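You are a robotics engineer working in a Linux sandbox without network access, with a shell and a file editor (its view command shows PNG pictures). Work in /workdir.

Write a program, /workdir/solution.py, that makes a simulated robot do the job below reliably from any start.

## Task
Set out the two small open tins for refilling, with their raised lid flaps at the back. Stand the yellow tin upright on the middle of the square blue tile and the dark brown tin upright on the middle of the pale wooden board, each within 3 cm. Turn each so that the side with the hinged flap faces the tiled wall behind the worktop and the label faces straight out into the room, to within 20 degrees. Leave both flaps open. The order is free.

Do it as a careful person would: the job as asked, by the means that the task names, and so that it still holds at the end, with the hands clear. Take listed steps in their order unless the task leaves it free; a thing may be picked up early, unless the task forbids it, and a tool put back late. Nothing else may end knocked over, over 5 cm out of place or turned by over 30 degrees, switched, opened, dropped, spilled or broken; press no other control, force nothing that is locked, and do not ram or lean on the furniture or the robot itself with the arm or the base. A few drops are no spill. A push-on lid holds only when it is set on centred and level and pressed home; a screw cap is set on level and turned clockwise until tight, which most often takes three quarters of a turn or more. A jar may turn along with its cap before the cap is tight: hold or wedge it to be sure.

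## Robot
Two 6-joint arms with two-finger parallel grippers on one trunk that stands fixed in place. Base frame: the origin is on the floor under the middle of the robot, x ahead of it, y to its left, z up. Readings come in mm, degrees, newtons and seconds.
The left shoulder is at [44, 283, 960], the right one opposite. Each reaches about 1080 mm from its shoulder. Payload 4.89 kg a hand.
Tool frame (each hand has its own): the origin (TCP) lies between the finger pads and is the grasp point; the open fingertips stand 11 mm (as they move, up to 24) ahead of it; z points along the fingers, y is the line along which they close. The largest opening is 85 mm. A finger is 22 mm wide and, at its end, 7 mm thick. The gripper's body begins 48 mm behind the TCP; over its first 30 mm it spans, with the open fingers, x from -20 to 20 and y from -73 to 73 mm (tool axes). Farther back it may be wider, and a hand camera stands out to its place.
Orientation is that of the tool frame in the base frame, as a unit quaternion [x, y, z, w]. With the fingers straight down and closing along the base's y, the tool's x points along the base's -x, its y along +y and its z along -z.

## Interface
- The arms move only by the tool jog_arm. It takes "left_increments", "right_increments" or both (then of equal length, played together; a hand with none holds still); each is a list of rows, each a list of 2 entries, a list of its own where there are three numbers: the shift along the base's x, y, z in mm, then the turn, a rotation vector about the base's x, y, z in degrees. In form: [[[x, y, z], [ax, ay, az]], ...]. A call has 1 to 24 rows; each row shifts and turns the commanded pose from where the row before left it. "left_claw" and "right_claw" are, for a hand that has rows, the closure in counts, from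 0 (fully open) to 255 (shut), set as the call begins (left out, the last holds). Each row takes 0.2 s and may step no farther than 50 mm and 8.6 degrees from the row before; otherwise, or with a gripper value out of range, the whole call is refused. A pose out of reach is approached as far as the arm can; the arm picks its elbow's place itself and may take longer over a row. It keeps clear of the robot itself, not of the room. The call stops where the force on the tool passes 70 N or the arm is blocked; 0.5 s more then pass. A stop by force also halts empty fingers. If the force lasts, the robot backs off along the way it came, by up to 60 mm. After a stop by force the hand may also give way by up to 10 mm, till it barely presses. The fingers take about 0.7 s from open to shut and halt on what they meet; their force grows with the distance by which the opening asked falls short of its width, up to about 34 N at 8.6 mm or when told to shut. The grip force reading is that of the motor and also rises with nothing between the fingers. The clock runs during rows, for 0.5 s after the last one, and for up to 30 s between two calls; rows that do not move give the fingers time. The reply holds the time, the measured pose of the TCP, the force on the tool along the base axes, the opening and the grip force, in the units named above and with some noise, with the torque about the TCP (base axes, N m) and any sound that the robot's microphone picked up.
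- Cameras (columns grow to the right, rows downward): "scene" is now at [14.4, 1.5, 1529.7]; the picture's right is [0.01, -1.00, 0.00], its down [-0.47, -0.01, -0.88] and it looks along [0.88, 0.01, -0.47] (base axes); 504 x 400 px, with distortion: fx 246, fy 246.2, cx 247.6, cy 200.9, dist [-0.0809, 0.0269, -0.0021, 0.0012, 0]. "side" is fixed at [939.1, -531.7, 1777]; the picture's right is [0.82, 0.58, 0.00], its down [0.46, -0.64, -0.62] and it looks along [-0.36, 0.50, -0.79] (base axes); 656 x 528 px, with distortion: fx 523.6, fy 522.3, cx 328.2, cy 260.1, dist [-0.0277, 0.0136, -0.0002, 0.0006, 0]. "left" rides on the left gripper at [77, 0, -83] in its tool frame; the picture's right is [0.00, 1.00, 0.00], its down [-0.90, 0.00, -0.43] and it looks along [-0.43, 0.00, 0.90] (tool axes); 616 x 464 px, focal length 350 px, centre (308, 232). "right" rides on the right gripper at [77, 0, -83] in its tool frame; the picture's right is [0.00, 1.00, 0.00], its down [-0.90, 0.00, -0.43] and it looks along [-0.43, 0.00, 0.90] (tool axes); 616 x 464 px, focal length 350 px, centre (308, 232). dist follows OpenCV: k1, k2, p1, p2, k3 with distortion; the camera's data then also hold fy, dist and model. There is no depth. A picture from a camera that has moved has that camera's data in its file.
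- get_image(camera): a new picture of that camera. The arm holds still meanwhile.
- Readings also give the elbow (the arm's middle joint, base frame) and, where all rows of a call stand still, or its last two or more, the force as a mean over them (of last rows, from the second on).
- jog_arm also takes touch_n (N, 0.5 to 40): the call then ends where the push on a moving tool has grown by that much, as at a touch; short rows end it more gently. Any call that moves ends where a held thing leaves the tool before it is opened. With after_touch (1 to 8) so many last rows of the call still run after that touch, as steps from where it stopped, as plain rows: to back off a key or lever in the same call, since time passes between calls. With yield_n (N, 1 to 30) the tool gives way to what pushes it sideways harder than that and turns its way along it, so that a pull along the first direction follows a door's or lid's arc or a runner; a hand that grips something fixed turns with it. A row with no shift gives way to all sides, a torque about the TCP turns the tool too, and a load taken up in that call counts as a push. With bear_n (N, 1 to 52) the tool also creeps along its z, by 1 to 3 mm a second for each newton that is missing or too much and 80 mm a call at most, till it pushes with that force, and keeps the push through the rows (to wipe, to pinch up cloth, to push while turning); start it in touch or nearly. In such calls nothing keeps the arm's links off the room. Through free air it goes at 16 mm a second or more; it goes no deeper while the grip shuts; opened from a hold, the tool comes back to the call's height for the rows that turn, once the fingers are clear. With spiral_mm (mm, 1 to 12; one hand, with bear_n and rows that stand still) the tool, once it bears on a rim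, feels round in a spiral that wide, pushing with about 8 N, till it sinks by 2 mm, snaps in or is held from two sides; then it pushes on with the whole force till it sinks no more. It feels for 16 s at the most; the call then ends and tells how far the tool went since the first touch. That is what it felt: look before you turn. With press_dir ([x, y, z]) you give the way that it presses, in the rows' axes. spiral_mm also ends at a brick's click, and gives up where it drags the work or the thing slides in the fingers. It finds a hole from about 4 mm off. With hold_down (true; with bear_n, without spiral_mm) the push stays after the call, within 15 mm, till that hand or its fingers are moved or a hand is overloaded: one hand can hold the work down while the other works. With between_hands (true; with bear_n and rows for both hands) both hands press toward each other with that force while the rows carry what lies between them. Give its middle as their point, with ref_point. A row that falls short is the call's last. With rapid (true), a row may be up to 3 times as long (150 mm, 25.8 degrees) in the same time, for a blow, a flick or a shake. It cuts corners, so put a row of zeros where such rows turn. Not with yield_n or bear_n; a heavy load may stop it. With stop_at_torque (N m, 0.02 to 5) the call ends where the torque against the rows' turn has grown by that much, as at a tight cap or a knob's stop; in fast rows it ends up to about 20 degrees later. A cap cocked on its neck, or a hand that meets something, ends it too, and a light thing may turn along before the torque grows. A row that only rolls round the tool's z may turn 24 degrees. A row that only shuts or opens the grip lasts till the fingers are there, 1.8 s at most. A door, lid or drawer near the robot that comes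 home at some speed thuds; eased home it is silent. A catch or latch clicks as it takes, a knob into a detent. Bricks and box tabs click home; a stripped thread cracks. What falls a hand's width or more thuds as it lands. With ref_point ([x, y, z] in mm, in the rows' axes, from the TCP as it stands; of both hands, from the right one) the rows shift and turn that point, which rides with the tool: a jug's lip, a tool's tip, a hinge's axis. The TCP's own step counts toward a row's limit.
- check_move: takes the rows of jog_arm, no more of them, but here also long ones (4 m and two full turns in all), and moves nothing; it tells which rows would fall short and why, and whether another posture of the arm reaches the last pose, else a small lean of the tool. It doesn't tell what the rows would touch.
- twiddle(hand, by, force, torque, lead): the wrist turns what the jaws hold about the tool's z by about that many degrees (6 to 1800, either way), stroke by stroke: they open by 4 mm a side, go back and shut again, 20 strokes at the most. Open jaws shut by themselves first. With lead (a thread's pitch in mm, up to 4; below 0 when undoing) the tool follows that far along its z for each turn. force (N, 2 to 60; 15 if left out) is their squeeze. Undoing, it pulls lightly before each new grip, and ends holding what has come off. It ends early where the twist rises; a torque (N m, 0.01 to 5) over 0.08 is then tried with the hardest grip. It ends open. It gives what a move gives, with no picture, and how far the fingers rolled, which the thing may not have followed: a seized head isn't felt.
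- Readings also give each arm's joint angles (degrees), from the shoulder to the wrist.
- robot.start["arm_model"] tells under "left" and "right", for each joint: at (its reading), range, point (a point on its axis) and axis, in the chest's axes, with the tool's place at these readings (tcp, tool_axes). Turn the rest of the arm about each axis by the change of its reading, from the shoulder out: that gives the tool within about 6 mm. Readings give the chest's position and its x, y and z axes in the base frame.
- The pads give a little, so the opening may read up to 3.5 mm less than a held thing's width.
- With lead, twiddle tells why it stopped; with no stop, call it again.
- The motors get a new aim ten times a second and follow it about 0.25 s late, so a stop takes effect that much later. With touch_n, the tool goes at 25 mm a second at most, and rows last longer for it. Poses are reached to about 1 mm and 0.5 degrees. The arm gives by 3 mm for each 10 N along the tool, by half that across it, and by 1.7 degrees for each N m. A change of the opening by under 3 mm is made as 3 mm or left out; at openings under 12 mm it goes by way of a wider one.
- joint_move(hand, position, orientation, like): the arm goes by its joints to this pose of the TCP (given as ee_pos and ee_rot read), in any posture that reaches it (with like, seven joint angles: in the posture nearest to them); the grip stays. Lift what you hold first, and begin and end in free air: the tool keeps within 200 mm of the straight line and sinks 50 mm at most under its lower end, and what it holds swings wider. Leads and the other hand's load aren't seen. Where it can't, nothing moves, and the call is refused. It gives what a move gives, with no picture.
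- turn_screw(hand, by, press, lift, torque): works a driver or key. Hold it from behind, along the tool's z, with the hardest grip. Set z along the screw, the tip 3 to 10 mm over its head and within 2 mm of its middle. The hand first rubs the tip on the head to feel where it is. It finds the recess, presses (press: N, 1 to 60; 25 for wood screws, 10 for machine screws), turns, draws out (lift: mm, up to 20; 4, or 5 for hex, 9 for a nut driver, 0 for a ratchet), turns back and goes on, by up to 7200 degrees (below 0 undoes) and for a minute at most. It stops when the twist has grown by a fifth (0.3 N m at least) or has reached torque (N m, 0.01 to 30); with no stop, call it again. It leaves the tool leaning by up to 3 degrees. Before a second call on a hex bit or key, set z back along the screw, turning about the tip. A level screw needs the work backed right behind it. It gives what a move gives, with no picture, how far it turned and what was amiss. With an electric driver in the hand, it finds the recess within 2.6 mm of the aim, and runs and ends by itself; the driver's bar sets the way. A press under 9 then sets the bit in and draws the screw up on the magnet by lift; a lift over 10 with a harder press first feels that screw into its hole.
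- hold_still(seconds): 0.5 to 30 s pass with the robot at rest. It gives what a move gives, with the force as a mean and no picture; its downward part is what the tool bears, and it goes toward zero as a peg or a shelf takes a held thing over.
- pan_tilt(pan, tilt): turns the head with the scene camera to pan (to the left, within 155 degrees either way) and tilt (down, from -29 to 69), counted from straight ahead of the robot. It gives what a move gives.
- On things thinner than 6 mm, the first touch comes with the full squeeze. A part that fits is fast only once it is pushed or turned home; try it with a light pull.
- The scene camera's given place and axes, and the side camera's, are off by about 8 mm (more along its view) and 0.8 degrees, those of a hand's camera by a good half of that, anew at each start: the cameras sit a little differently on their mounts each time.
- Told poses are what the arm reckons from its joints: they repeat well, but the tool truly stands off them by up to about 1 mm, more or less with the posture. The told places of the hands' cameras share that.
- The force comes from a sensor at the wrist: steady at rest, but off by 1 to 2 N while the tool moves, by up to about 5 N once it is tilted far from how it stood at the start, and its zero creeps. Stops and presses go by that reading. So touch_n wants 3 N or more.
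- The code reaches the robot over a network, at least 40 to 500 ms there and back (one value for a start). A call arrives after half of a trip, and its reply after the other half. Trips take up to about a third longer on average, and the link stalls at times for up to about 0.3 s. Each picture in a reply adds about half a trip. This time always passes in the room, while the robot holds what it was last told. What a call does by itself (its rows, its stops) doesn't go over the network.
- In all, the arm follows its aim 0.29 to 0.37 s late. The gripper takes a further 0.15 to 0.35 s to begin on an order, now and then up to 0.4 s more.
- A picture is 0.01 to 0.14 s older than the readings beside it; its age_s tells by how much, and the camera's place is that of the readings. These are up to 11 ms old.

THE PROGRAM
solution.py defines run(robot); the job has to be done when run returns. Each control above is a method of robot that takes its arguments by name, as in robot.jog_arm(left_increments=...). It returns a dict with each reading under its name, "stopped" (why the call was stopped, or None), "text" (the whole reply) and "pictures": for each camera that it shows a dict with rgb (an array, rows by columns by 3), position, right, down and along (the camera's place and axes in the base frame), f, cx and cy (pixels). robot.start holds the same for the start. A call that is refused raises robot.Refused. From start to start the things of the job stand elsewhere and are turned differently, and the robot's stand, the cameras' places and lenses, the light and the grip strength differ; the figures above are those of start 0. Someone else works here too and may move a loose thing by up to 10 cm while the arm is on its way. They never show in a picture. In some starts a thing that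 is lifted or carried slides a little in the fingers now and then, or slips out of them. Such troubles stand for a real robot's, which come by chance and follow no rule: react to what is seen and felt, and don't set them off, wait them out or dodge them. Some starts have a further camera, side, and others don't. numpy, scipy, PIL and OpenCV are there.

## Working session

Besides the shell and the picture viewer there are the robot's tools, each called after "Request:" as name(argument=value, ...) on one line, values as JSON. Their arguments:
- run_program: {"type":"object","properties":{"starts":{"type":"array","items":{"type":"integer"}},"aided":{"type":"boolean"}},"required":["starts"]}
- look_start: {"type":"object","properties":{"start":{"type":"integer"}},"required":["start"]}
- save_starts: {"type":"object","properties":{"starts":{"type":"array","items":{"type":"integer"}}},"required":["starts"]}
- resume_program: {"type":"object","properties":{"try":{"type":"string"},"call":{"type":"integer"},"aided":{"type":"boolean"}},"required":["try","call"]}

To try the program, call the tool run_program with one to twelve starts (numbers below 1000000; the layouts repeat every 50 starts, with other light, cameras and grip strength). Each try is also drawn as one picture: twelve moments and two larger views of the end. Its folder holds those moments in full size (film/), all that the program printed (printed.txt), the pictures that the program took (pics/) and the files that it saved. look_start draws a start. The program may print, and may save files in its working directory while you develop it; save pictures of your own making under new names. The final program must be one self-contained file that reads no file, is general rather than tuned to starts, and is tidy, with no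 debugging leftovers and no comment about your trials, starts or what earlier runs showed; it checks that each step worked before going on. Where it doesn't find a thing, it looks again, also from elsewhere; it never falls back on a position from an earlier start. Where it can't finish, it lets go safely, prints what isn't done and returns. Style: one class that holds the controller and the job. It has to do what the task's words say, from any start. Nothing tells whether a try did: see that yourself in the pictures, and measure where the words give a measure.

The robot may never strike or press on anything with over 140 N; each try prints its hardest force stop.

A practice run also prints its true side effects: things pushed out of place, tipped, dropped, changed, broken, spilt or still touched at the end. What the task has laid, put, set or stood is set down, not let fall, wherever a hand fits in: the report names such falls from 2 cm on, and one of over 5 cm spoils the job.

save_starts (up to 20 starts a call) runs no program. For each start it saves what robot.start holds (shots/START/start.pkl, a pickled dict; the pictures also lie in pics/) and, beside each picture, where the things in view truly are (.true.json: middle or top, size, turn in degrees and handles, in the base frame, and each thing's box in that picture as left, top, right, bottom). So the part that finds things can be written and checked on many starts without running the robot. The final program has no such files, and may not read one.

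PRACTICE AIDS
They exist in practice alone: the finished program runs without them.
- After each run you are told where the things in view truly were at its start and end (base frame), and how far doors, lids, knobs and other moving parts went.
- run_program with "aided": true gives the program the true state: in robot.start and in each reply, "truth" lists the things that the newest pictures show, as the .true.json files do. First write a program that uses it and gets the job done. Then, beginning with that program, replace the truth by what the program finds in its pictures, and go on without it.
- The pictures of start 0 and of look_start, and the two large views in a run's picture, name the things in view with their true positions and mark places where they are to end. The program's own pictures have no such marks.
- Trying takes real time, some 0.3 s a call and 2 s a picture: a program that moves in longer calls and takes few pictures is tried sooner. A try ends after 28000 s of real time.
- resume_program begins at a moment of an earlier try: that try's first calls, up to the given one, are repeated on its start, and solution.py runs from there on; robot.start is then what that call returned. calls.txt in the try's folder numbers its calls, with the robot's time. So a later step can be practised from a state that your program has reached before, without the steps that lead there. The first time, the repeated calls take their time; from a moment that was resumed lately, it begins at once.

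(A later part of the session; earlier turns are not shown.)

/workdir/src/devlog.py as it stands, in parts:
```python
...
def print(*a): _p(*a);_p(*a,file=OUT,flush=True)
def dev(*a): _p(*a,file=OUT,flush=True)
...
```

View /workdir/runs/014_start18/film.png

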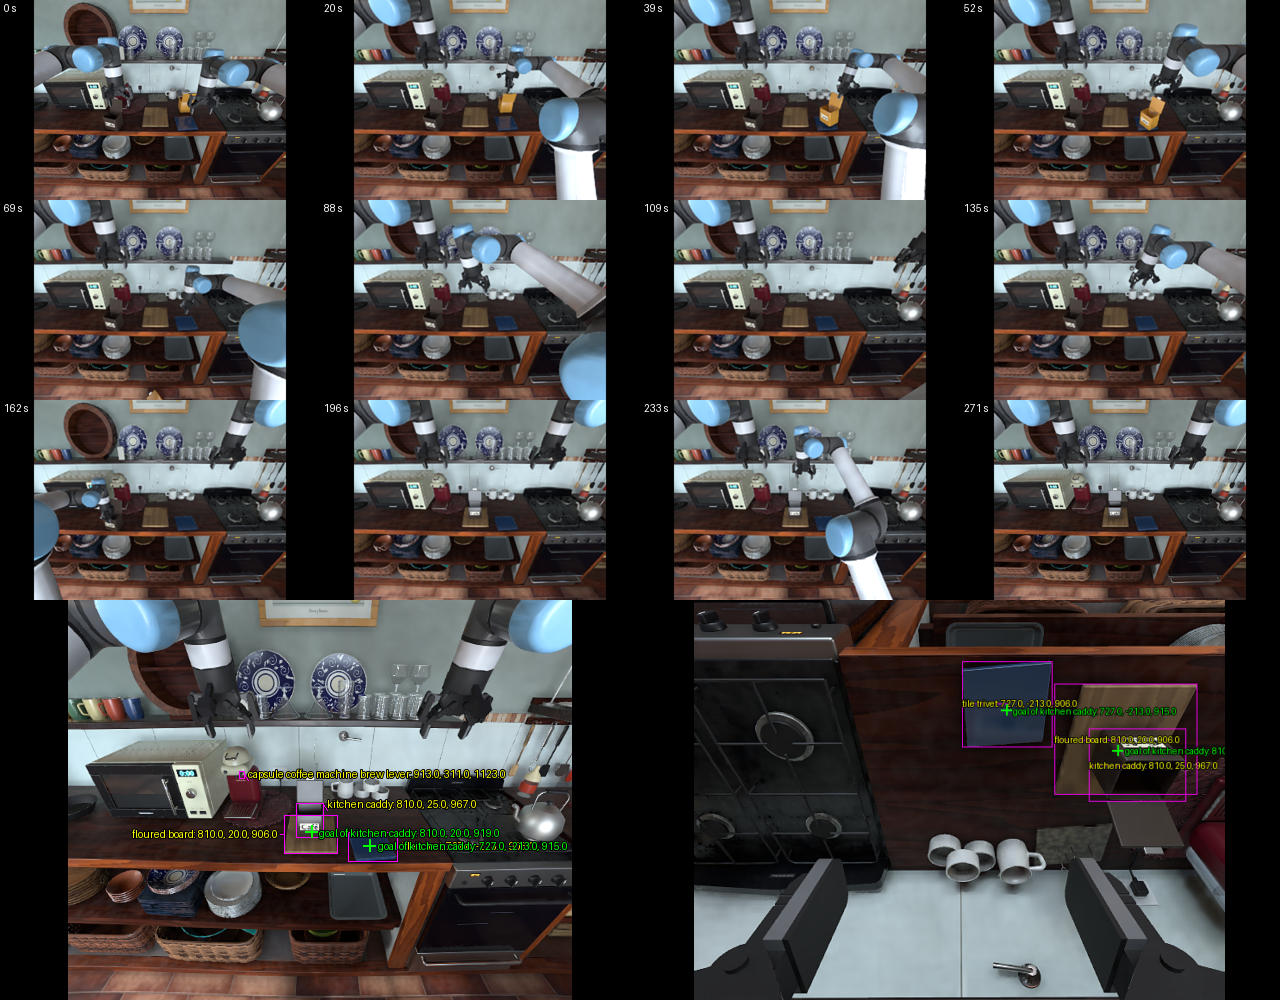

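```bash
cd /workdir && cat > slips.py <<'EOF'
import sys,re,glob,numpy as np
num=r'-?\d+\.?\d*'
def arr(s): return np.array([float(x) for x in re.findall(num,s)])
for f in sorted(glob.glob('runs/*/dev.txt')):
    L=open(f).read().split('\n')
    plan=None;tin=None
    for i,l in enumerate(L):
        if l.startswith('PLAN'): plan=l;ip=i
        if 'did not arrive' in l or 'slipped' in l:
            print('==',f[5:-8],plan[:150] if plan else '')
            seg=L[ip+1:i]
            k=[j for j,x in enumerate(seg) if ' fit ' in x]
            for x in seg[(k[0] if k else 0):]:
                if 'pic ' in x and 'kitc' not in x: continue
                if "touch_n': 5" in x or "jog_arm right 1 {}" in x or "jog_arm left 1 {}" in x: continue
                print('   ',re.sub(r'\s+',' ',x)[:170])
            for x in L[i+1:i+40]:
                if x.startswith('CHECK'): print('   ->',x[:150]);break
EOF
python slips.py > /tmp/slips.txt; grep -c '^==' /tmp/slips.txt; grep -A14 '^== 01[24]' /tmp/slips.txt | cut -c1-175 | head -230
```

```text
21
== 012_start1 PLAN brown tin (13, array([ 6., 52., 98.]), array([ 0.26,  0.  , -0.97]), array([862.,  28., 958.,   0.]))
     fit brown tin 1 9801 [755. 373. 900. -76.] 15.0 s 0.63 m 0.27 w 0.63
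     hold_still left 0 {'seconds': 0.6} t 117.3 [806.9, 380.3, 998.2] F [-0.78, -0.02, 0.23] w 40.0 
     jog_arm left 3 {'left_claw': 255} t 119.5 [806.9, 380.3, 998.2] F [-0.75, 0.08, 0.24] w 2.9 
     jog_arm left 5 {} t 121.2 [806.4, 380.1, 1056.2] F [-0.6, -0.1, 0.3] w 0.0 STOP stopped in row 5 (left hand): the held thing left the tool; the commanded pose is now the
    PICK_UP False
   -> CHECK brown tin it stands 365 mm from the middle and is turned by 77 degrees [757.33 377.1  900.   -76.27] [860.    26.93 900.     1.2 ] 15.0
== 012_start1 PLAN brown tin (13, array([-44.,   0.,  98.]), array([-0.  , -0.26, -0.97]), array([860.,  27., 958.,   1.]))
     fit brown tin 1 9801 [760. 376. 900. -79.] 15.0 s 0.63 m 0.23 w 0.63
     hold_still left 0 {'seconds': 0.6} t 143.3 [752.2, 417.7, 997.8] F [-0.41, 0.31, 0.95] w 40.3 
     jog_arm left 3 {'left_claw': 255} t 145.5 [752.2, 417.7, 997.7] F [-0.7, 0.27, 1.06] w 2.9 
     jog_arm left 5 {} t 147.3 [752.1, 419.2, 1056.4] F [-0.3, -0.3, -1.7] w 3.2 
     hold_still left 0 {'seconds': 0.6} t 148.6 [752.1, 419.1, 1056.2] F [-0.44, -0.11, -1.57] w 3.2 
    PICK_UP True
     jog_arm left 22 {'touch_n': 8} t 153.5 [763.2, 338.1, 1056.6] F [-0.2, 0.8, 0.8] w 0.0 STOP stopped in row 6 (left hand): the held thing left the tool; the commanded pos
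   -> CHECK brown tin it stands 327 mm from the middle and is turned by 62 degrees [775.77 342.03 900.   -61.66] [860.16  26.45 900.     0.53] 7.0
== 012_start1 PLAN brown tin (17, array([ 6., 52., 98.]), array([ 0.26,  0.  , -0.97]), array([860.,  26., 958.,   0.]))
     fit brown tin 1 9801 [776. 338. 900. -62.] 7.0 s 0.67 m 0.26 w 0.67
     hold_still left 0 {'seconds': 0.6} t 174.8 [824.1, 356.5, 998.4] F [-0.79, 0.19, 0.48] w 40.3 
     jog_arm left 3 {'left_claw': 255} t 177.0 [824.1, 356.6, 998.4] F [-0.7, 0.29, 0.51] w 2.9 
     jog_arm left 5 {} t 178.8 [823.8, 357.3, 1055.8] F [-0.8, -0.5, 0.2] w 0.0 STOP stopped in row 5 (left hand): the held thing left the tool; the commanded pose is now the
    PICK_UP False
   -> CHECK brown tin it stands 311 mm from the middle and is turned by 35 degrees [819.87 334.74 900.   -35.32] [859.84  26.82 900.     0.  ] 7.0
== 012_start13 PLAN yellow tin (19, array([  6., -52.,  98.]), array([ 0.5 ,  0.  , -0.87]), array([ 972., -204.,  958.,   -0.]))
     fit yellow tin 1 9801 [ 849. -398. 900. -91.] 15.0 s 0.61 m 0.31 w 0.61
     hold_still right 0 {'seconds': 0.6} t 29.2 [797.5, -403.2, 999.0] F [0.35, 1.13, 0.69] w 40.0 
     jog_arm right 3 {'right_claw': 255} t 31.3 [797.5, -403.2, 998.9] F [0.26, 1.04, 0.68] w 2.7 
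     jog_arm right 5 {} t 33.2 [797.5, -402.4, 1055.6] F [0.0, 0.6, 0.3] w 0.0 STOP stopped in row 5 (right hand): the held thing left the tool; the commanded pose is now the
    PICK_UP False
   -> CHECK yellow tin it stands 227 mm from the middle and is turned by 88 degrees [ 853.37 -401.23  900.    -87.67] [ 969.83 -205.9   900.      8.7 ] 15.0
== 012_start13 PLAN brown tin (12, array([ 6., 52., 98.]), array([ 0.26,  0.  , -0.97]), array([865.,  22., 958.,   1.]))
     fit brown tin 1 9801 [795. 411. 900. 43.] 15.0 s 0.62 m 0.18 w 0.62
     hold_still left 0 {'seconds': 0.6} t 116.5 [764.3, 452.6, 998.3] F [0.44, -0.94, -0.46] w 39.7 
     jog_arm left 3 {'left_claw': 255} t 118.8 [764.3, 452.6, 998.2] F [0.3, -1.09, -0.3] w 2.7 
     jog_arm left 5 {} t 120.8 [763.8, 451.9, 1056.2] F [0.6, -1.3, -1.2] w 0.0 STOP stopped in row 5 (left hand): the held thing left the tool; the commanded pose is now the
    PICK_UP False
   -> CHECK brown tin it stands 395 mm from the middle and is turned by 58 degrees [805.18 414.02 900.    59.34] [860.04  22.53 900.     0.  ] 15.0
== 012_start16 PLAN yellow tin (14, array([ 6., 52., 98.]), array([ 0.38,  0.  , -0.92]), array([ 952., -338.,  958.,    0.]))
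     fit yellow tin 1 9801 [ 751. -383. 900. -41.] 15.0 s 0.69 m 0.29 w 0.69
     hold_still right 0 {'seconds': 0.6} t 23.5 [789.6, -348.9, 998.2] F [-0.52, 0.35, 0.25] w 39.5 
     jog_arm right 3 {'right_claw': 255} t 25.4 [789.6, -348.8, 998.2] F [-0.41, 0.3, 0.36] w 2.8 
     jog_arm right 5 {} t 27.1 [790.4, -348.0, 1056.1] F [-1.1, 0.3, -2.7] w 2.8 
     hold_still right 0 {'seconds': 0.6} t 28.3 [790.5, -348.2, 1056.1] F [-0.81, 0.3, -2.82] w 2.8 
    PICK_UP True
     jog_arm right 18 {'touch_n': 8} t 33.9 [810.6, -286.6, 1055.7] F [-0.9, 0.6, -0.1] w 0.0 STOP stopped in row 12 (right hand): the held thing left the tool; the commanded
   -> CHECK yellow tin it stands 166 mm from the middle and is turned by 12 degrees [ 792.16 -311.64  900.    -11.6 ] [ 954.82 -344.3   900.     49.65] 15.0
== 012_start18 PLAN yellow tin (6, array([ 6., 52., 98.]), array([ 0.26,  0.  , -0.97]), array([ 690., -236.,  958.,   -0.]))
     fit yellow tin 1 9801 [ 668. -234. 912. 1.] 15.0 s 0.32 m 0.20 w 0.32
    PICK_UP False
   -> CHECK yellow tin it stands 23 mm from the middle and is turned by 1 degrees [ 667.44 -232.72  912.      0.63] [ 690.   -235.76  900.      1.5 ] 15.0
== 012_start18 PLAN brown tin (11, array([  6., -52.,  98.]), array([ 0.26,  0.  , -0.97]), array([812.,  22., 958.,   0.]))
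     fit brown tin 1 9801 [689. 324. 900. -16.] 15.0 s 0.68 m 0.41 w 0.68
     hold_still left 0 {'seconds': 0.6} t 337.6 [680.7, 271.7, 997.7] F [-0.78, 0.24, -0.51] w 40.4 
     jog_arm left 3 {'left_claw': 255} t 339.8 [680.6, 271.7, 997.7] F [-0.87, 0.25, -0.41] w 2.8 
     jog_arm left 5 {} t 341.6 [680.3, 272.6, 1056.6] F [-1.0, 0.5, -3.2] w 3.2 
     hold_still left 0 {'seconds': 0.6} t 342.9 [680.2, 272.6, 1056.2] F [-1.16, 0.53, -3.09] w 3.2 
    PICK_UP True
     jog_arm left 20 {'touch_n': 8} t 346.2 [722.6, 247.1, 1056.3] F [-0.3, 0.6, -0.4] w 0.0 STOP stopped in row 4 (left hand): the held thing left the tool; the commanded po
   -> CHECK brown tin it stands 304 mm from the middle and is turned by 8 degrees [752.69 319.87 900.    -8.4 ] [811.04  21.17 900.     0.  ] 15.0
== 012_start56 PLAN brown tin (18, array([-44.,   0.,  98.]), array([-0.  , -0.26, -0.97]), array([ 857.,   22.,  958., -360.]))
     fit brown tin 1 9801 [ 771. 343. 900. -187.] 15.0 s 0.62 m 0.19 w 0.62
     hold_still left 0 {'seconds': 0.6} t 76.2 [814.3, 337.4, 998.6] F [-0.34, -0.3, -1.22] w 40.4 
     jog_arm left 3 {'left_claw': 255} t 78.0 [814.2, 337.3, 998.6] F [-0.59, -0.7, -0.12] w 2.8 
     jog_arm left 5 {} t 79.7 [813.8, 338.5, 1055.7] F [-0.6, 0.2, -2.5] w 2.8 
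     hold_still left 0 {'seconds': 0.6} t 80.9 [814.3, 338.4, 1055.8] F [-0.36, 0.12, -2.54] w 2.8 
    PICK_UP False
   -> CHECK brown tin it stands 334 mm from the middle and is turned by 173 degrees [771.   344.83 900.   173.46] [856.14  21.56 900.     0.  ] 7.0
== 013_start50 PLAN yellow tin (17, array([  6., -52.,  98.]), array([ 0.26,  0.  , -0.97]), array([ 906., -154.,  958.,    0.]))
     fit yellow tin 1 9801 [ 731. -375. 900. -142.] 15.0 s 0.68 m 0.32 w 0.68
     hold_still right 0 {'seconds': 0.6} t 29.7 [694.7, -338.5, 997.9] F [-0.65, -0.56, 0.77] w 40.4 
     jog_arm right 3 {'right_claw': 255} t 31.7 [694.6, -338.5, 997.8] F [-0.91, -0.78, 0.84] w 2.8 
     jog_arm right 5 {} t 33.5 [693.9, -338.6, 1055.9] F [-0.7, -0.1, -0.2] w 0.0 STOP stopped in row 5 (right hand): the held thing left the tool; the commanded pose is now 
    PICK_UP False
   -> CHECK yellow tin it stands 277 mm from the middle and is turned by 152 degrees [ 735.5  -373.52  900.   -152.4 ] [ 905.   -155.02  900.     83.7 ] 7.0
--
== 014_start1 PLAN brown tin (13, array([ 6., 52., 98.]), array([ 0.26,  0.  , -0.97]), array([863.,  27., 958.,   0.]))
     fit brown tin 1 9801 [756. 373. 900. -76.] 15.0 s 0.62 m 0.27 w 0.62
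     hold_still left 0 {'seconds': 0.6} t 97.7 [807.0, 379.1, 997.8] F [-0.7, -0.6, 0.24] w 40.0 
     jog_arm left 3 {'left_claw': 255} t 99.7 [807.0, 379.1, 997.8] F [-0.7, -0.54, 0.36] w 2.9 
     jog_arm left 5 {} t 101.6 [807.6, 380.2, 1056.0] F [-0.6, 0.6, 0.0] w 0.0 STOP stopped in row 5 (left hand): the held thing left the tool; the commanded pose is now the 
    PICK_UP False
   -> CHECK brown tin it stands 355 mm from the middle and is turned by 82 degrees [756.01 366.   900.   -81.6 ] [860.14  26.88 900.     1.2 ] 15.0
== 014_start16 PLAN yellow tin (14, array([ 6., 52., 98.]), array([ 0.38,  0.  , -0.92]), array([ 953., -338.,  958.,    0.]))
     fit yellow tin 1 9801 [ 751. -383. 900. -40.] 15.0 s 0.72 m 0.34 w 0.72
     hold_still right 0 {'seconds': 0.6} t 22.9 [788.5, -347.7, 998.2] F [0.05, 0.73, 0.43] w 39.5 
     jog_arm right 3 {'right_claw': 255} t 24.8 [788.4, -347.7, 998.1] F [-0.2, 0.9, 0.43] w 2.8 
     jog_arm right 5 {} t 26.5 [789.1, -347.9, 1055.3] F [-0.6, 0.8, -0.8] w 2.8 
     hold_still right 0 {'seconds': 0.6} t 27.6 [789.3, -347.8, 1055.4] F [-0.53, 0.77, -0.77] w 3.1 
    PICK_UP False
   -> CHECK yellow tin it stands 204 mm from the middle and is turned by 39 degrees [ 753.22 -384.4   900.    -38.97] [ 952.63 -339.06  900.     48.9 ] 15.0
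== 014_start16 PLAN brown tin (19, array([-44.,   0.,  98.]), array([-0.  , -0.13, -0.99]), array([828., -18., 958.,  -0.]))
     fit brown tin 1 9801 [ 768. 191. 900. -148.] 15.0 s 0.66 m 0.39 w 0.66
     hold_still left 0 {'seconds': 0.6} t 97.2 [804.9, 215.1, 998.7] F [0.03, 0.12, 0.84] w 40.3 
     jog_arm left 3 {'left_claw': 255} t 99.3 [804.8, 215.1, 998.7] F [-0.03, 0.21, 1.02] w 2.8 
     jog_arm left 5 {} t 101.3 [804.8, 213.9, 1055.9] F [0.2, 0.0, 0.0] w 0.0 STOP stopped in row 5 (left hand): the held thing left the tool; the commanded pose is now the m
    PICK_UP False
   -> CHECK brown tin it stands 181 mm from the middle and is turned by 126 degrees [ 781.22  156.83  900.   -126.35] [828.   -17.55 900.     1.2 ] 15.0
== 014_start18 PLAN yellow tin (3, array([-44.,   0.,  98.]), array([ 0.,  0., -1.]), array([ 724., -214.,  958.,    0.]))
     fit yellow tin 1 9801 [ 703. -229. 912. -56.] 15.0 s 0.76 m 0.50 w 0.76
     hold_still right 0 {'seconds': 0.6} t 64.0 [678.2, -192.2, 1009.8] F [-0.38, -0.04, 0.07] w 40.4 
     jog_arm right 3 {'right_claw': 255} t 66.2 [678.2, -192.2, 1009.7] F [-0.36, 0.16, 0.29] w 2.8 
     jog_arm right 4 {} t 67.8 [678.2, -192.6, 1056.1] F [0.1, -0.4, -0.5] w 0.0 
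     hold_still right 0 {'seconds': 0.6} t 69.1 [678.2, -192.6, 1056.1] F [-0.1, -0.31, -0.03] w 0.0 thud, thud
    PICK_UP False
== 014_start25 PLAN yellow tin (61, array([  6., -52.,  98.]), array([ 0.13,  0.  , -0.99]), array([ 819., -381.,  958.,    0.]))
     fit yellow tin 1 9801 [ 839. -415. 900. -170.] 15.0 s 0.67 m 0.40 w 0.67
     hold_still right 0 {'seconds': 0.6} t 32.0 [824.9, -364.7, 998.7] F [-0.13, 0.05, 0.56] w 39.5 
     jog_arm right 3 {'right_claw': 255} t 34.3 [824.8, -364.6, 998.7] F [-0.23, 0.1, 0.66] w 2.9 
     jog_arm right 5 {} t 36.2 [824.7, -364.9, 1056.4] F [-0.2, 0.3, 0.0] w 0.0 STOP stopped in row 5 (right hand): the held thing left the tool; the commanded pose is now th
    PICK_UP False
   -> CHECK yellow tin it stands 254 mm from the middle and is turned by 167 degrees [ 838.03 -391.01  900.   -166.55] [ 986.   -184.36  900.     86.1 ] 15.
== 014_start25 PLAN yellow tin (58, array([  6., -52.,  98.]), array([ 0.13,  0.  , -0.99]), array([ 819., -356.,  958.,    0.]))
     fit yellow tin 1 9801 [ 838. -391. 900. -165.] 15.0 s 0.65 m 0.37 w 0.65
     hold_still right 0 {'seconds': 0.6} t 67.4 [818.9, -343.1, 997.3] F [-0.51, 0.3, 0.39] w 39.5 
     jog_arm right 3 {'right_claw': 255} t 69.7 [818.9, -343.0, 997.3] F [-0.61, 0.25, 0.59] w 2.9 
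     jog_arm right 5 {} t 71.7 [819.2, -342.6, 1056.1] F [-1.0, 0.3, -0.1] w 0.0 STOP stopped in row 5 (right hand): the held thing left the tool; the commanded pose is now t
    PICK_UP False
   -> CHECK yellow tin it stands 255 mm from the middle and is turned by 161 degrees [ 838.19 -390.47  900.   -161.37] [ 987.5  -183.78  900.     85.53] 15.
== 014_start25 PLAN yellow tin (54, array([  6., -52.,  98.]), array([ 0.13,  0.  , -0.99]), array([ 818., -355.,  958.,    0.]))
     fit yellow tin 1 9801 [ 838. -392. 900. -159.] 15.0 s 0.65 m 0.37 w 0.65
     hold_still right 0 {'seconds': 0.6} t 103.3 [814.3, -346.3, 997.9] F [-0.18, 0.41, 1.02] w 40.0 
     jog_arm right 3 {'right_claw': 255} t 105.4 [814.2, -346.3, 997.8] F [-0.43, 0.36, 1.12] w 2.9 
     jog_arm right 5 {} t 107.3 [814.1, -346.4, 1055.9] F [-0.1, -0.3, -2.7] w 3.1 
     hold_still right 0 {'seconds': 0.6} t 108.7 [814.1, -346.3, 1055.9] F [-0.07, -0.19, -2.73] w 3.1 
    PICK_UP True
     jog_arm right 24 {'touch_n': 8} t 114.3 [799.5, -409.4, 1056.6] F [-0.6, 1.0, -2.1] w 3.1 
     jog_arm right 6 {'touch_n': 8} t 115.9 [813.4, -410.0, 1055.7] F [0.4, 0.9, 0.0] w 0.0 STOP stopped in row 4 (right hand): the held thing left the tool; the commanded po
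   -> CHECK yellow tin it stands 281 mm from the middle and is turned by 25 degrees [ 793.25 -391.88  900.    -25.2 ] [ 982.91 -184.42  900.     86.1 ] 15.0
== 014_start27 PLAN brown tin (16, array([-44.,   0.,  98.]), array([-0.  , -0.26, -0.97]), array([836.,   2., 958.,   0.]))
     fit brown tin 1 9801 [814. 385. 900. 140.] 15.0 s 0.71 m 0.23 w 0.71
     hold_still left 0 {'seconds': 0.6} t 91.0 [847.2, 357.5, 998.2] F [-0.02, 0.17, 0.1] w 40.0 
     jog_arm left 3 {'left_claw': 255} t 93.3 [847.1, 357.5, 998.2] F [-0.15, 0.0, 0.22] w 2.8 
     jog_arm left 5 {} t 95.2 [848.2, 357.3, 1056.4] F [-0.4, 0.6, -0.2] w 0.0 STOP stopped in row 5 (left hand): the held thing left the tool; the commanded pose is now the 
    PICK_UP False
   -> CHECK brown tin it stands 379 mm from the middle and is turned by 145 degrees [815.18 380.38 900.   143.57] [837.5    2.21 900.     6.3 ] 15.0
== 014_start29 PLAN brown tin (17, array([ 6., 52., 98.]), array([ 0.5 ,  0.  , -0.87]), array([918.,  -3., 958.,   0.]))
     fit brown tin 1 9801 [761. 378. 900. 65.] 15.0 s 0.61 m 0.30 w 0.61
     hold_still left 0 {'seconds': 0.6} t 79.6 [717.1, 405.4, 998.3] F [-0.05, 1.59, 0.54] w 40.3 
     jog_arm left 3 {'left_claw': 255} t 81.7 [717.0, 405.4, 998.2] F [-0.17, 1.52, 0.66] w 2.9 
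     jog_arm left 5 {} t 83.5 [717.7, 406.2, 1056.0] F [0.5, 1.0, -2.6] w 2.9 
     hold_still left 0 {'seconds': 0.6} t 84.7 [717.8, 406.2, 1056.1] F [0.26, 1.13, -2.67] w 2.9 
    PICK_UP True
     jog_arm left 24 {'touch_n': 8} t 88.4 [743.1, 348.9, 1056.2] F [0.5, 1.5, 0.0] w 0.0 STOP stopped in row 5 (left hand): the held thing left the tool; the commanded pose 
   -> CHECK brown tin it stands 390 mm from the middle and is turned by 80 degrees [771.8  356.15 900.    79.7 ] [921.11  -3.79 900.    90.5 ] 15.0
== 014_start6 PLAN yellow tin (15, array([  6., -52.,  98.]), array([ 0.5 ,  0.  , -0.87]), array([ 996., -284.,  958.,    0.]))
     fit yellow tin 1 9801 [ 784. -438. 900. 12.] 15.0 s 0.60 m 0.17 w 0.60
     hold_still right 0 {'seconds': 0.6} t 24.5 [800.3, -486.5, 998.4] F [0.32, -2.21, 1.02] w 40.4 
     jog_arm right 3 {'right_claw': 255} t 26.5 [800.3, -486.6, 998.4] F [0.11, -2.16, 1.07] w 2.8 
     jog_arm right 5 {} t 28.3 [799.9, -487.0, 1055.3] F [0.4, -1.2, 1.1] w 0.0 STOP stopped in row 5 (right hand): the held thing left the tool; the commanded pose is now th
    PICK_UP False
   -> CHECK yellow tin it stands 256 mm from the middle and is turned by 4 degrees [ 792.58 -439.07  900.      4.24] [ 996.   -283.74  900.     24.9 ] 15.0
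```

```bash
cd /workdir && cat runs/014_start18/calls.txt | sed -n 28,45p | cut -c1-200
```

```text
28 51.5 s jog_arm
29 51.7 s get_image
30 55.8 s jog_arm
31 57.7 s jog_arm
32 57.9 s get_image
33 60.0 s jog_arm
34 62.7 s jog_arm
35 64.0 s hold_still
36 66.2 s jog_arm
37 67.8 s jog_arm
38 69.1 s hold_still
39 71.1 s jog_arm
40 71.3 s get_image
41 73.4 s jog_arm
42 75.6 s jog_arm
43 75.8 s get_image
44 79.5 s jog_arm
45 79.7 s get_image
```

```bash
cd /workdir && cat src/dev_carry.py; cat src/dev_aided.py; ls runs | cut -d_ -f1 | uniq -c; for d in runs/010_*; do echo == $d; head -c 2500 $d/printed.txt; done
```

```text
# ---- data collection: staged carry with pictures
def _tag(self, errand, plan, what):
    self.look(errand.hand, scale=0.5)
    LOG[-1].update(what=what, grip=tuple(plan.grip), tin=errand.tin, cast=self.casts[errand.hand], lean=self.leans[errand.tin])
    position, rotation = self.tool(errand.hand)
    turn = rotation @ plan.grip.rotation.T
    mid = position - turn @ plan.grip.position + 55*UP
    t = [x for x in LOG[-1]['truth'] or [] if x['name']=='kitchen caddy']
    if t:
        x = min(t, key=lambda x: np.linalg.norm(x['centre']-mid))
        dev('INHAND', what, ((x['centre']-mid) @ turn).round(), 'tilt', x['tilt'], 'torque', self.state[errand.hand+'_torque'])
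def pick_up(self, errand, plan):
    hand, start = errand.hand, self.things[errand.tin]
    pinch = tool_at(start, plan.grip)
    self.move(hand, tool_at(start, plan.grip, HOVER), 15)
    self.move(hand, pinch, 10, touch_n=5)
    if np.linalg.norm(self.tool(hand)[0] - pinch[0]) > 8:
        return False
    tare = self.load(hand)
    self.set_jaws(hand, CLAW_SHUT)
    if not self.holds(hand): return False
    _tag(self, errand, plan, 'pinch')
    ok = self.move(hand, tool_at(plan.route[0], plan.grip), 12)
    d = self.load(hand) - tare
    dev('LOAD', round(d, 2))
    if not (ok and self.holds(hand)): return False
    _tag(self, errand, plan, 'lift')
    return d > 1.9
def shift_tin(self, errand, plan):
    hand = errand.hand
    fitted = self.approach(errand, plan)
    if fitted is None:
        print(f"The hand did not meet the {errand.tin} where it was seen; looking again.")
        self.move(hand, self.gateway(errand, self.tool(hand), self.things[errand.tin])[0], 25)
        return
    ok = pick_up(self, errand, fitted)
    for first in range(0, len(fitted.route) - 1, 6):
        ok = ok and self.follow(hand, tool_at(fitted.route[first:first + 7], fitted.grip), touch_n=5) and self.holds(hand)
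        if ok: _tag(self, errand, plan, 'carry')
    if not ok: print(f"The {errand.tin} did not stay in the fingers; looking again.")
    self.let_go(hand)
    self.withdraw(errand, fitted.grip)
TinSetter.shift_tin = shift_tin

    def picture(self, cam, tag):
        r=self.robot.get_image(camera=cam);p=dict(r['pictures'][cam]);p['cam']=cam;p['tag']=tag;p['truth']=r.get('truth')
        p['read']={k:v for k,v in self.state.items() if k not in('pictures','truth','arm_model')}
        LOG.append(p)
        tins=[x for x in p['truth'] if x['name']=='kitchen caddy']
        P=lambda x,o:np.array([x['centre'][0],x['centre'][1],x['foot_top_z'][0],wrap(x['yaw']+o)])
        for x in p['truth']:
            if x['name']=='tile trivet': self.things['tile']=P(x,0)
            if x['name']=='floured board': self.things['board']=P(x,0)
            if 'lamp' in x['name']: self.front=x['centre'][0]+26
            if 'lever' in x['name']: self.front=x['centre'][0]-278
            if x['name']=='kitchen caddy':
                n='brown tin' if (x['centre'][1]==max(t['centre'][1] for t in tins) if len(tins)>1 else x['centre'][1]>-100) else 'yellow tin'
                self.things[n]=P(x,90); self.tilts[n]=x['tilt']
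        pass;print('   ',tag,cam,{k:v.tolist() for k,v in self.things.items()},self.tilts)

    def show(self,h,tag):
        s=self.state
        print(tag,'t',s['clock'],'stop',s['stopped'],s[h+'_ee_pos'],'F',s[h+'_wrist_force'],s.get(h+'_mean force'),'T',s[h+'_torque'],'w',s[h+'_grip_width'],s[h+'_grasp_force'],'j6',s[h+'_joint angles'][6],[ (k,v) for k,v in s.items() if 'sound' in k or 'hear' in k])

    def lookout(self, hand):
        return np.array([580.0, 200.0 if hand == "left" else -300.0, WORKTOP_Z + 480]), turn_about("y", 164.0)

    def near(self,e):
        h=e.hand
        self.picture(h,'far')
        for az in (0,35 if len(LOG)%2 else -35):
            t=self.things[e.tin];R=turn_about('z',az)
            self.move(h,(np.r_[t[:2],WORKTOP_Z+360]+R@[-130,0,0],R@turn_about('y',160.)))
            self.picture(h,'near')

    def job(self):
        self.tilts={}
        for h in('left','right'): self.go_to_lookout(h)
        self.state=self.robot.pan_tilt(pan=0,tilt=36)
        self.picture('scene','survey')
        for e in ERRANDS: self.near(e);self.go_to_lookout(e.hand)
        if self.front is None: self.front=685
        for k in range(14):
            todo=[e for e in ERRANDS if not(np.hypot(*(self.things[e.tin]-self.goal(e))[:2])<12 and abs(wrap(self.things[e.tin][3]))<7)]
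            if not todo: break
            e=todo[0];h=e.hand
            st=self.things[e.tin].copy();g=self.goal(e)
            p=self.plan(e);print('PLAN',e.tin,st,p.target,p.cost,p.grip.position)
            gate=self.gateway(e,st,p.grip)
            self.move(h,gate,**{h+'_claw':CLAW_HALF});self.show(h,'gate')
            self.picture('scene','gate')
            if np.linalg.norm(self.things[e.tin]-st)<8:
                self.move(h,tool_at(st,p.grip,HOVER),25);self.show(h,'hover')
                self.picture(h,'hover')
            if np.linalg.norm(self.things[e.tin]-st)<8:
                self.move(h,tool_at(st,p.grip),10,touch_n=5);self.show(h,'down')
                tare=self.load(h)
                self.set_jaws(h,CLAW_SHUT);self.show(h,'shut')
                ok=self.move(h,tool_at(p.route[0],p.grip),12);self.show(h,'lift')
                w=self.load(h)-tare
                self.picture(h,'lifted')
                print('EVENT lifted',ok,round(w,1),self.state[h+'_grip_width'],(self.things[e.tin]-p.route[0]).round(),self.tilts[e.tin])
                end=st
                if ok and w>1.5 and self.state[h+'_grip_width']>1.2:
                    ok=self.follow(h,tool_at(p.route,p.grip));self.show(h,'carried')
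                    w=self.load(h)-tare
                    for c in('left','right','scene'): self.picture(c,'carried')
                    print('EVENT carried',ok,round(w,1),self.state[h+'_grip_width'],(self.things[e.tin]-p.route[-1]).round(),self.tilts[e.tin],'goal moved',(self.goal(e)-g).round())
                    end=None
                    if ok:
                        self.move(h,tool_at(p.target-[0,0,8,0],p.grip),5,touch_n=4);self.show(h,'lowered')
                        end=p.target
                self.set_jaws(h,CLAW_HALF);self.show(h,'open')
                now=self.tool(h)
                if end is not None:
                    self.move(h,tool_at(end,p.grip,HOVER+4),15);self.show(h,'up')
                    self.move(h,self.gateway(e,end,p.grip),30)
                else:
                    self.move(h,(np.r_[now[0][:2]-[30,0],TRAVEL_Z],now[1]),30)
            else:
                print('EVENT moved',e.tin,self.things[e.tin]-st,LOG[-1]['tag']);self.move(h,gate,30)
            self.go_to_lookout(h)
            self.near(e);self.go_to_lookout(h)
            print('EVENT after',e.tin,(self.things[e.tin]-self.goal(e)).round(),self.tilts[e.tin])

LOG=[]
OUT=open('dev.txt','w')
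import builtins
def print(*a): builtins.print(*a,file=OUT,flush=True)
def run(robot):
    import pickle
    try: TinSetter(robot).job()
    finally: pickle.dump(LOG,open('log.pkl','wb'))
      1 003
      3 004
      1 005
      8 006
     12 007
      2 008
     12 009
      1 010
      8 011
     12 012
      4 013
     12 014
== runs/010_start13
{'right_ee_pos': [722.9, -423.6, 1042.5], 'right_ee_rot': [0.637, 0.726, -0.172, 0.196], 'right_wrist_force': [-0.5, 0.7, 0.0], 'right_mean force': [-0.05, 0.9, -0.34], 'right_torque': [-0.04, 0.06, 0.02], 'right_grip_width': 3.2, 'right_grasp_force': 23.8, 'right_joint angles': [-1.5, 23.2, 0.0, 82.8, 111.2, 119.7, 79.6], 'right_elbow': [227.0, -417.1, 1351.2]}
Traceback (most recent call last):
  File "solution.py", line 9, in run
    r=robot.get_image(camera=c); print(c,tr(r))
                                         ~~^^^
  File "solution.py", line 4, in tr
    return [(x['name'],x['centre'],x['yaw'],x['tilt']) for x in r.get('truth') or [] if 'caddy' in x['name'] and x['centre'][1]<0]
                                   ~^^^^^^^
KeyError: 'yaw'
```

```bash
cd /workdir && for d in runs/011_*; do echo == $d; head -c 1800 $d/printed.txt; done; grep -n "CARRY_Z =\|GRIP_DEPTH =" runs/0*_start13/solution.py runs/01[01]_start6/solution.py | cut -c1-150
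```

```text
== runs/011_start1
The hand did not meet the yellow tin where it was seen; looking again.
The brown tin did not stay in the fingers; looking again.
The brown tin did not stay in the fingers; looking again.
Done: the yellow tin stands on the tile.
Done: the brown tin stands on the board.
== runs/011_start13
The hand did not meet the yellow tin where it was seen; looking again.
The hand did not meet the yellow tin where it was seen; looking again.
The hand did not meet the yellow tin where it was seen; looking again.
The hand did not meet the yellow tin where it was seen; looking again.
The hand did not meet the yellow tin where it was seen; looking again.
The hand did not meet the yellow tin where it was seen; looking again.
The hand did not meet the yellow tin where it was seen; looking again.
The hand did not meet the yellow tin where it was seen; looking again.
The hand did not meet the yellow tin where it was seen; looking again.
The hand did not meet the yellow tin where it was seen; looking again.
The hand did not meet the yellow tin where it was seen; looking again.
The hand did not meet the yellow tin where it was seen; looking again.
The hand did not meet the yellow tin where it was seen; looking again.
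Not done: the yellow tin on the tile; it stands 25 mm from the middle and is turned by 1 degrees.
Done: the brown tin stands on the board.
== runs/011_start16
The brown tin did not stay in the fingers; looking again.
Done: the yellow tin stands on the tile.
Done: the brown tin stands on the board.
== runs/011_start18
Done: the yellow tin stands on the tile.
Done: the brown tin stands on the board.
== runs/011_start22
The hand did not meet the brown tin where it was seen; looking again.
Done: the yellow tin stands on the tile.
Done: the brown tin stands on the board.
== runs/011_start25
Done: the yellow tin stands on the tile.
Done: the brown tin stands on the board.
== runs/011_start3
Done: the yellow tin stands on the tile.
Done: the brown tin stands on the board.
== runs/011_start6
The brown tin did not stay in the fingers; looking again.
The hand did not meet the brown tin where it was seen; looking again.
The brown tin did not stay in the fingers; looking again.
Done: the yellow tin stands on the tile.
Done: the brown tin stands on the board.
runs/007_start13/solution.py:52:GRIP_DEPTH = 12.0      # of the TCP under the rim
runs/007_start13/solution.py:54:CARRY_Z = WORKTOP_Z + 44.0
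runs/009_start13/solution.py:59:GRIP_DEPTH = 12.0  # of the TCP under the rim
runs/009_start13/solution.py:61:CARRY_Z = WORKTOP_Z + 44.0  # of the tin's foot: low, so that a tin that slips lands upright
runs/011_start13/solution.py:59:GRIP_DEPTH = 12.0  # of the TCP under the rim
runs/011_start13/solution.py:61:CARRY_Z = WORKTOP_Z + 44.0  # of the tin's foot: low, so that a tin that slips lands upright
runs/012_start13/solution.py:61:GRIP_DEPTH = 12.0  # of the TCP under the rim
runs/012_start13/solution.py:63:CARRY_Z = WORKTOP_Z + 58.0  # of the foot: a tin that slides to the fingertips clears a slab, one that drops lands fla
runs/014_start13/solution.py:61:GRIP_DEPTH = 12.0  # of the TCP under the rim
runs/014_start13/solution.py:63:CARRY_Z = WORKTOP_Z + 58.0  # of the foot: a tin that slides to the fingertips clears a slab, one that drops lands fla
runs/011_start6/solution.py:59:GRIP_DEPTH = 12.0  # of the TCP under the rim
runs/011_start6/solution.py:61:CARRY_Z = WORKTOP_Z + 44.0  # of the tin's foot: low, so that a tin that slips lands upright
```

```bash
cd /workdir && grep -h -B0 "INHAND\|LOAD\|left the tool\|did not stay" runs/011_start{1,6,16,18,25}/dev.txt | cut -c1-130 | awk '{k=$1" "$2; print}' | grep -v "carry \[ *-\?[0-3]\. *-\?[0-3]\. *-\?[0-3]\.\] tilt [0-2]" | head -90; echo; grep -h "EVENT lifted\|EVENT carried" runs/00[67]_*/dev.txt | grep -v "True [23]\.[0-9] [238]\.[0-9] \[ *-\?[0-3]\. *-\?[0-3]\. *-\?[0-3]\. " | cut -c1-120 | head -40
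```

```text
LOAD 2.73
--
INHAND carry [-2.  0. -8.] tilt 2 torque [-0.26, 0.04, -0.04]
--
INHAND carry [-2.  0. -8.] tilt 2 torque [-0.25, 0.04, -0.04]
--
INHAND pinch [1. 7. 0.] tilt 0 torque [-0.01, -0.17, 0.0]
    jog_arm left 4 {} t 102.6 [740.1, 413.9, 1042.0] F [-0.4, 0.0, 0.1] w 0.0 STOP stopped in row 4 (left hand): the held thing le
--
LOAD 0.78
The brown tin did not stay in the fingers; looking again.
--
INHAND pinch [1. 6. 0.] tilt 0 torque [0.0, -0.2, 0.03]
--
LOAD 0.37
The brown tin did not stay in the fingers; looking again.
--
INHAND pinch [1. 6. 0.] tilt 0 torque [0.01, -0.09, 0.02]
--
LOAD 3.12
--
INHAND lift [ 0.  6. -1.] tilt 0 torque [0.08, -0.09, -0.02]
--
INHAND carry [-0.  4. -6.] tilt 2 torque [0.03, -0.03, 0.04]
--
INHAND carry [-0.  4. -7.] tilt 2 torque [-0.07, 0.02, 0.05]
--
INHAND carry [-0.  4. -7.] tilt 2 torque [-0.11, 0.09, 0.03]
--
INHAND carry [ -2.   3. -12.] tilt 4 torque [-0.03, -0.09, 0.08]
--
INHAND pinch [ 2. -2. -1.] tilt 0 torque [0.03, 0.06, 0.1]
--
LOAD 2.37
--
INHAND lift [ 2. -1. -0.] tilt 1 torque [0.04, 0.08, 0.14]
--
--
--
INHAND pinch [-0.  4.  0.] tilt 0 torque [0.03, 0.08, 0.05]
    jog_arm left 4 {} t 85.2 [816.9, 342.1, 1042.0] F [0.6, -0.3, -0.8] w 0.0 STOP stopped in row 4 (left hand): the held thing le
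--
LOAD 0.67
The brown tin did not stay in the fingers; looking again.
--
INHAND pinch [-0.  4. -1.] tilt 0 torque [0.02, 0.09, 0.03]
--
LOAD 2.98
--
INHAND lift [-0.  4. -1.] tilt 1 torque [0.02, -0.03, 0.04]
    jog_arm left 6 {'touch_n': 5} t 132.5 [820.2, 237.1, 1042.0] F [0.8, -0.2, -0.4] w 0.0 STOP stopped in row 6 (left hand): the 
The brown tin did not stay in the fingers; looking again.
--
INHAND pinch [-3.  0.  0.] tilt 0 torque [0.01, -0.04, -0.01]
--
LOAD 2.82
--
INHAND lift [-3.  1.  0.] tilt 1 torque [-0.08, 0.12, 0.02]
--
--
INHAND carry [-2.  1. -6.] tilt 1 torque [0.1, 0.15, 0.04]
--
INHAND carry [-3.  1. -7.] tilt 1 torque [0.14, 0.19, 0.07]
--
INHAND carry [-3.  0. -6.] tilt 1 torque [0.15, 0.1, 0.04]
--
INHAND carry [-3.  1. -7.] tilt 1 torque [0.08, 0.01, 0.03]
--
INHAND pinch [-6. -0. -0.] tilt 0 torque [-0.05, 0.14, 0.0]
--
LOAD 3.39
--
INHAND lift [ -4.   2. -28.] tilt 2 torque [-0.09, -0.13, -0.09]
--
INHAND carry [ -4.   1. -29.] tilt 2 torque [0.01, -0.02, -0.07]
--
INHAND carry [ -4.   2. -29.] tilt 2 torque [0.02, -0.01, -0.06]
--
INHAND pinch [-0. -2. -0.] tilt 0 torque [-0.13, 0.02, -0.02]
--
LOAD 2.68
--
INHAND lift [-0. -3. -1.] tilt 1 torque [0.02, -0.06, 0.0]
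--
--
INHAND carry [ 0. -3. -5.] tilt 1 torque [0.06, -0.03, 0.03]
--
INHAND carry [-1. -3. -6.] tilt 0 torque [0.03, 0.09, 0.01]
--
INHAND carry [-1. -3. -6.] tilt 1 torque [-0.02, 0.16, 0.0]

EVENT carried False 0.1 0.0 [-164. -163.  -44. -113.] 0 goal moved [0. 0. 0. 0.]
EVENT carried True 2.7 3.3 [-165. -163.   -2. -113.] 1 goal moved [0. 0. 0. 0.]
EVENT lifted True 2.5 3.2 [  0.   0. -44.   0.] 0
EVENT carried False 0.2 0.0 [ -46. -239.  -44.  -15.] 0 goal moved [0. 0. 0. 0.]
EVENT carried True 2.9 3.2 [ -47. -239.    0.  -15.] 0 goal moved [0. 0. 0. 0.]
EVENT carried True 2.9 2.9 [-2. -1. -8.  0.] 1 goal moved [0. 0. 0. 0.]
EVENT carried True 2.6 2.8 [-190.   -3.    0.  -82.] 1 goal moved [0. 0. 0. 0.]
EVENT lifted True 3.2 8.1 [  0.   0. -44.   0.] 0
EVENT carried True 3.2 8.1 [ 158. -186.  -44. -114.] 0 goal moved [0. 0. 0. 0.]
EVENT lifted True 3.0 2.7 [  0.   0. -44.   0.] 0
EVENT lifted True 2.3 2.7 [  0.   0. -44.   0.] 0
EVENT carried True 1.7 2.7 [0. 1. 0. 0.] 1 goal moved [0. 0. 0. 0.]
EVENT carried True 3.2 3.2 [-212. -157.    0.   12.] 1 goal moved [0. 0. 0. 0.]
EVENT carried False 0.4 0.0 [-92. 339. -44. 163.] 0 goal moved [0. 0. 0. 0.]
EVENT carried True 0.1 2.8 [  0.   5. -32.   0.] 0 goal moved [ 0. -1.  0.  0.]
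EVENT lifted True 2.4 2.9 [  0.   0. -44.   0.] 0
EVENT carried True 2.0 2.9 [  26. -154.  -44.   95.] 0 goal moved [0. 0. 0. 0.]
EVENT carried True 1.6 2.9 [ 0.  1. -1.  0.] 0 goal moved [0. 0. 0. 0.]
EVENT lifted True 2.7 3.2 [  0.   0. -44.   0.] 0
EVENT carried True -1.5 3.2 [ -21. -177.  -44. -158.] 0 goal moved [0. 0. 0. 0.]
EVENT carried True 2.9 2.8 [ -4. -29.  -1.   0.] 0 goal moved [0. 0. 0. 0.]
EVENT lifted True 2.3 2.9 [  0.   0. -44.   0.] 0
EVENT carried True 3.2 2.7 [-119. -191.   -2.  -92.] 1 goal moved [0. 0. 0. 0.]
EVENT carried False 0.3 0.0 [-49. 315. -44.  40.] 0 goal moved [0. 0. 0. 0.]
EVENT carried True 1.4 3.1 [-128. -205.   -1.  -29.] 1 goal moved [0. 0. 0. 0.]
EVENT lifted True 3.2 2.9 [  0.   0. -44.   0.] 0
EVENT carried True 1.8 2.9 [-1.  0. -1.  0.] 0 goal moved [0. 0. 0. 0.]
EVENT carried True 2.9 2.8 [-207.  -45.    0.  -41.] 0 goal moved [0. 0. 0. 0.]
EVENT lifted True 0.5 0.0 [  1.   0. -44.   0.] 0
EVENT lifted True 2.7 2.8 [ 0.  0. -8.  0.] 1
EVENT carried True 3.2 2.8 [ -1.   0. -12.   0.] 1 goal moved [0. 0. 0. 0.]
EVENT carried True -0.3 2.7 [ -64. -251.   -1. -116.] 0 goal moved [0. 0. 0. 0.]
EVENT lifted True 2.7 8.0 [  0.   0. -44.   0.] 0
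EVENT carried True 6.2 8.0 [ 1. -1. -1.  0.] 0 goal moved [0. 0. 0. 0.]
EVENT carried True 2.9 2.8 [-1.  0. -5.  0.] 0 goal moved [0. 0. 0. 0.]
EVENT lifted True -0.0 0.0 [  0.   0. -44.   0.] 0
EVENT lifted True 3.1 3.2 [  0.   0. -44.   0.] 0
EVENT carried True 3.1 3.2 [ -58. -209.  -44.  -44.] 0 goal moved [0. 0. 0. 0.]
EVENT carried True 1.9 2.9 [ 0.  1. -3.  0.] 1 goal moved [0. 0. 0. 0.]
EVENT lifted True 3.1 8.0 [  0.   0. -44.   0.] 0
```

```bash
cd /workdir && sed -n 1,60p runs/009_start13/dev.txt | cut -c1-190 | grep -v " fit \| pic " | sed -n 6,30p
```

```text
    jog_arm right 6 {} t 14.8 [721.7, -404.3, 1260.1] F [-0.3, -0.7, -0.2] w 85.3 
CHECK yellow tin it stands 234 mm from the middle and is turned by 93 degrees [ 851.86 -403.64  900.    -92.59] [ 973.12 -203.45  900.      8.7 ] 15.0
PLAN yellow tin (19, array([  6., -52.,  98.]), array([ 0.5 ,  0.  , -0.87]), array([ 973., -203.,  912.,    0.]))
    jog_arm right 17 {'right_claw': 135} t 20.3 [800.2, -407.7, 1164.7] F [-0.1, 1.1, 0.6] w 40.0 
    jog_arm right 5 {} t 22.2 [799.6, -407.1, 1046.4] F [0.1, 1.3, 0.8] w 40.0 
The hand did not meet the yellow tin where it was seen; looking again.
    jog_arm right 5 {} t 24.6 [800.1, -407.7, 1164.4] F [0.0, 0.9, 0.3] w 40.0 
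    jog_arm right 16 {'right_claw': 0} t 28.7 [579.4, -300.1, 1380.4] F [0.5, -0.7, -0.5] w 85.3 
    jog_arm right 5 {} t 31.7 [642.3, -417.8, 1260.1] F [0.0, 0.1, -0.1] w 85.3 
CHECK yellow tin it stands 293 mm from the middle and is turned by 80 degrees [ 775.6  -417.8   900.    -79.92] [ 975.54 -203.31  900.      9.28] 15.0
PLAN yellow tin (18, array([  6., -52.,  98.]), array([ 0.5 ,  0.  , -0.87]), array([ 976., -203.,  912.,    0.]))
    jog_arm right 15 {'right_claw': 135} t 37.2 [726.2, -432.0, 1165.7] F [0.5, 0.8, 0.1] w 40.5 
    jog_arm right 5 {} t 39.1 [725.9, -432.3, 1046.2] F [0.7, 1.1, 0.6] w 40.5 
    jog_arm right 1 {} t 40.8 [722.4, -424.1, 1046.2] F [0.5, 0.6, 0.2] w 40.5 
    jog_arm right 5 {'touch_n': 5} t 43.6 [723.2, -423.2, 997.6] F [0.2, 1.2, 1.3] w 40.5 
    hold_still right 0 {'seconds': 0.6} t 45.0 [723.2, -423.2, 997.7] F [0.14, 1.1, 1.05] w 40.5 
    jog_arm right 3 {'right_claw': 255} t 47.1 [723.2, -423.3, 997.6] F [0.21, 1.03, 1.05] w 2.7 
    jog_arm right 4 {} t 48.8 [723.2, -423.6, 1042.5] F [0.8, 1.2, -1.6] w 3.2 
    hold_still right 0 {'seconds': 0.6} t 50.1 [723.0, -423.6, 1042.4] F [-0.05, 0.9, -0.34] w 3.2 
PICK_UP True
    jog_arm right 24 {} t 56.0 [957.1, -248.2, 1042.0] F [-0.2, -0.9, -1.1] w 3.2 
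    jog_arm right 1 {} t 57.5 [979.6, -247.4, 1041.9] F [0.4, -0.6, -0.4] w 0.0 STOP stopped in row 1 (right hand): the held thing left the tool; the commanded pose is now the measured one
The yellow tin did not stay in the fingers; looking again.
    jog_arm right 3 {'right_claw': 135} t 59.6 [979.5, -247.4, 1041.5] F [0.29, -0.74, -0.26] w 40.0 
    jog_arm right 2 {} t 60.9 [979.6, -247.3, 1058.3] F [0.5, -1.1, -0.9] w 40.0 
```

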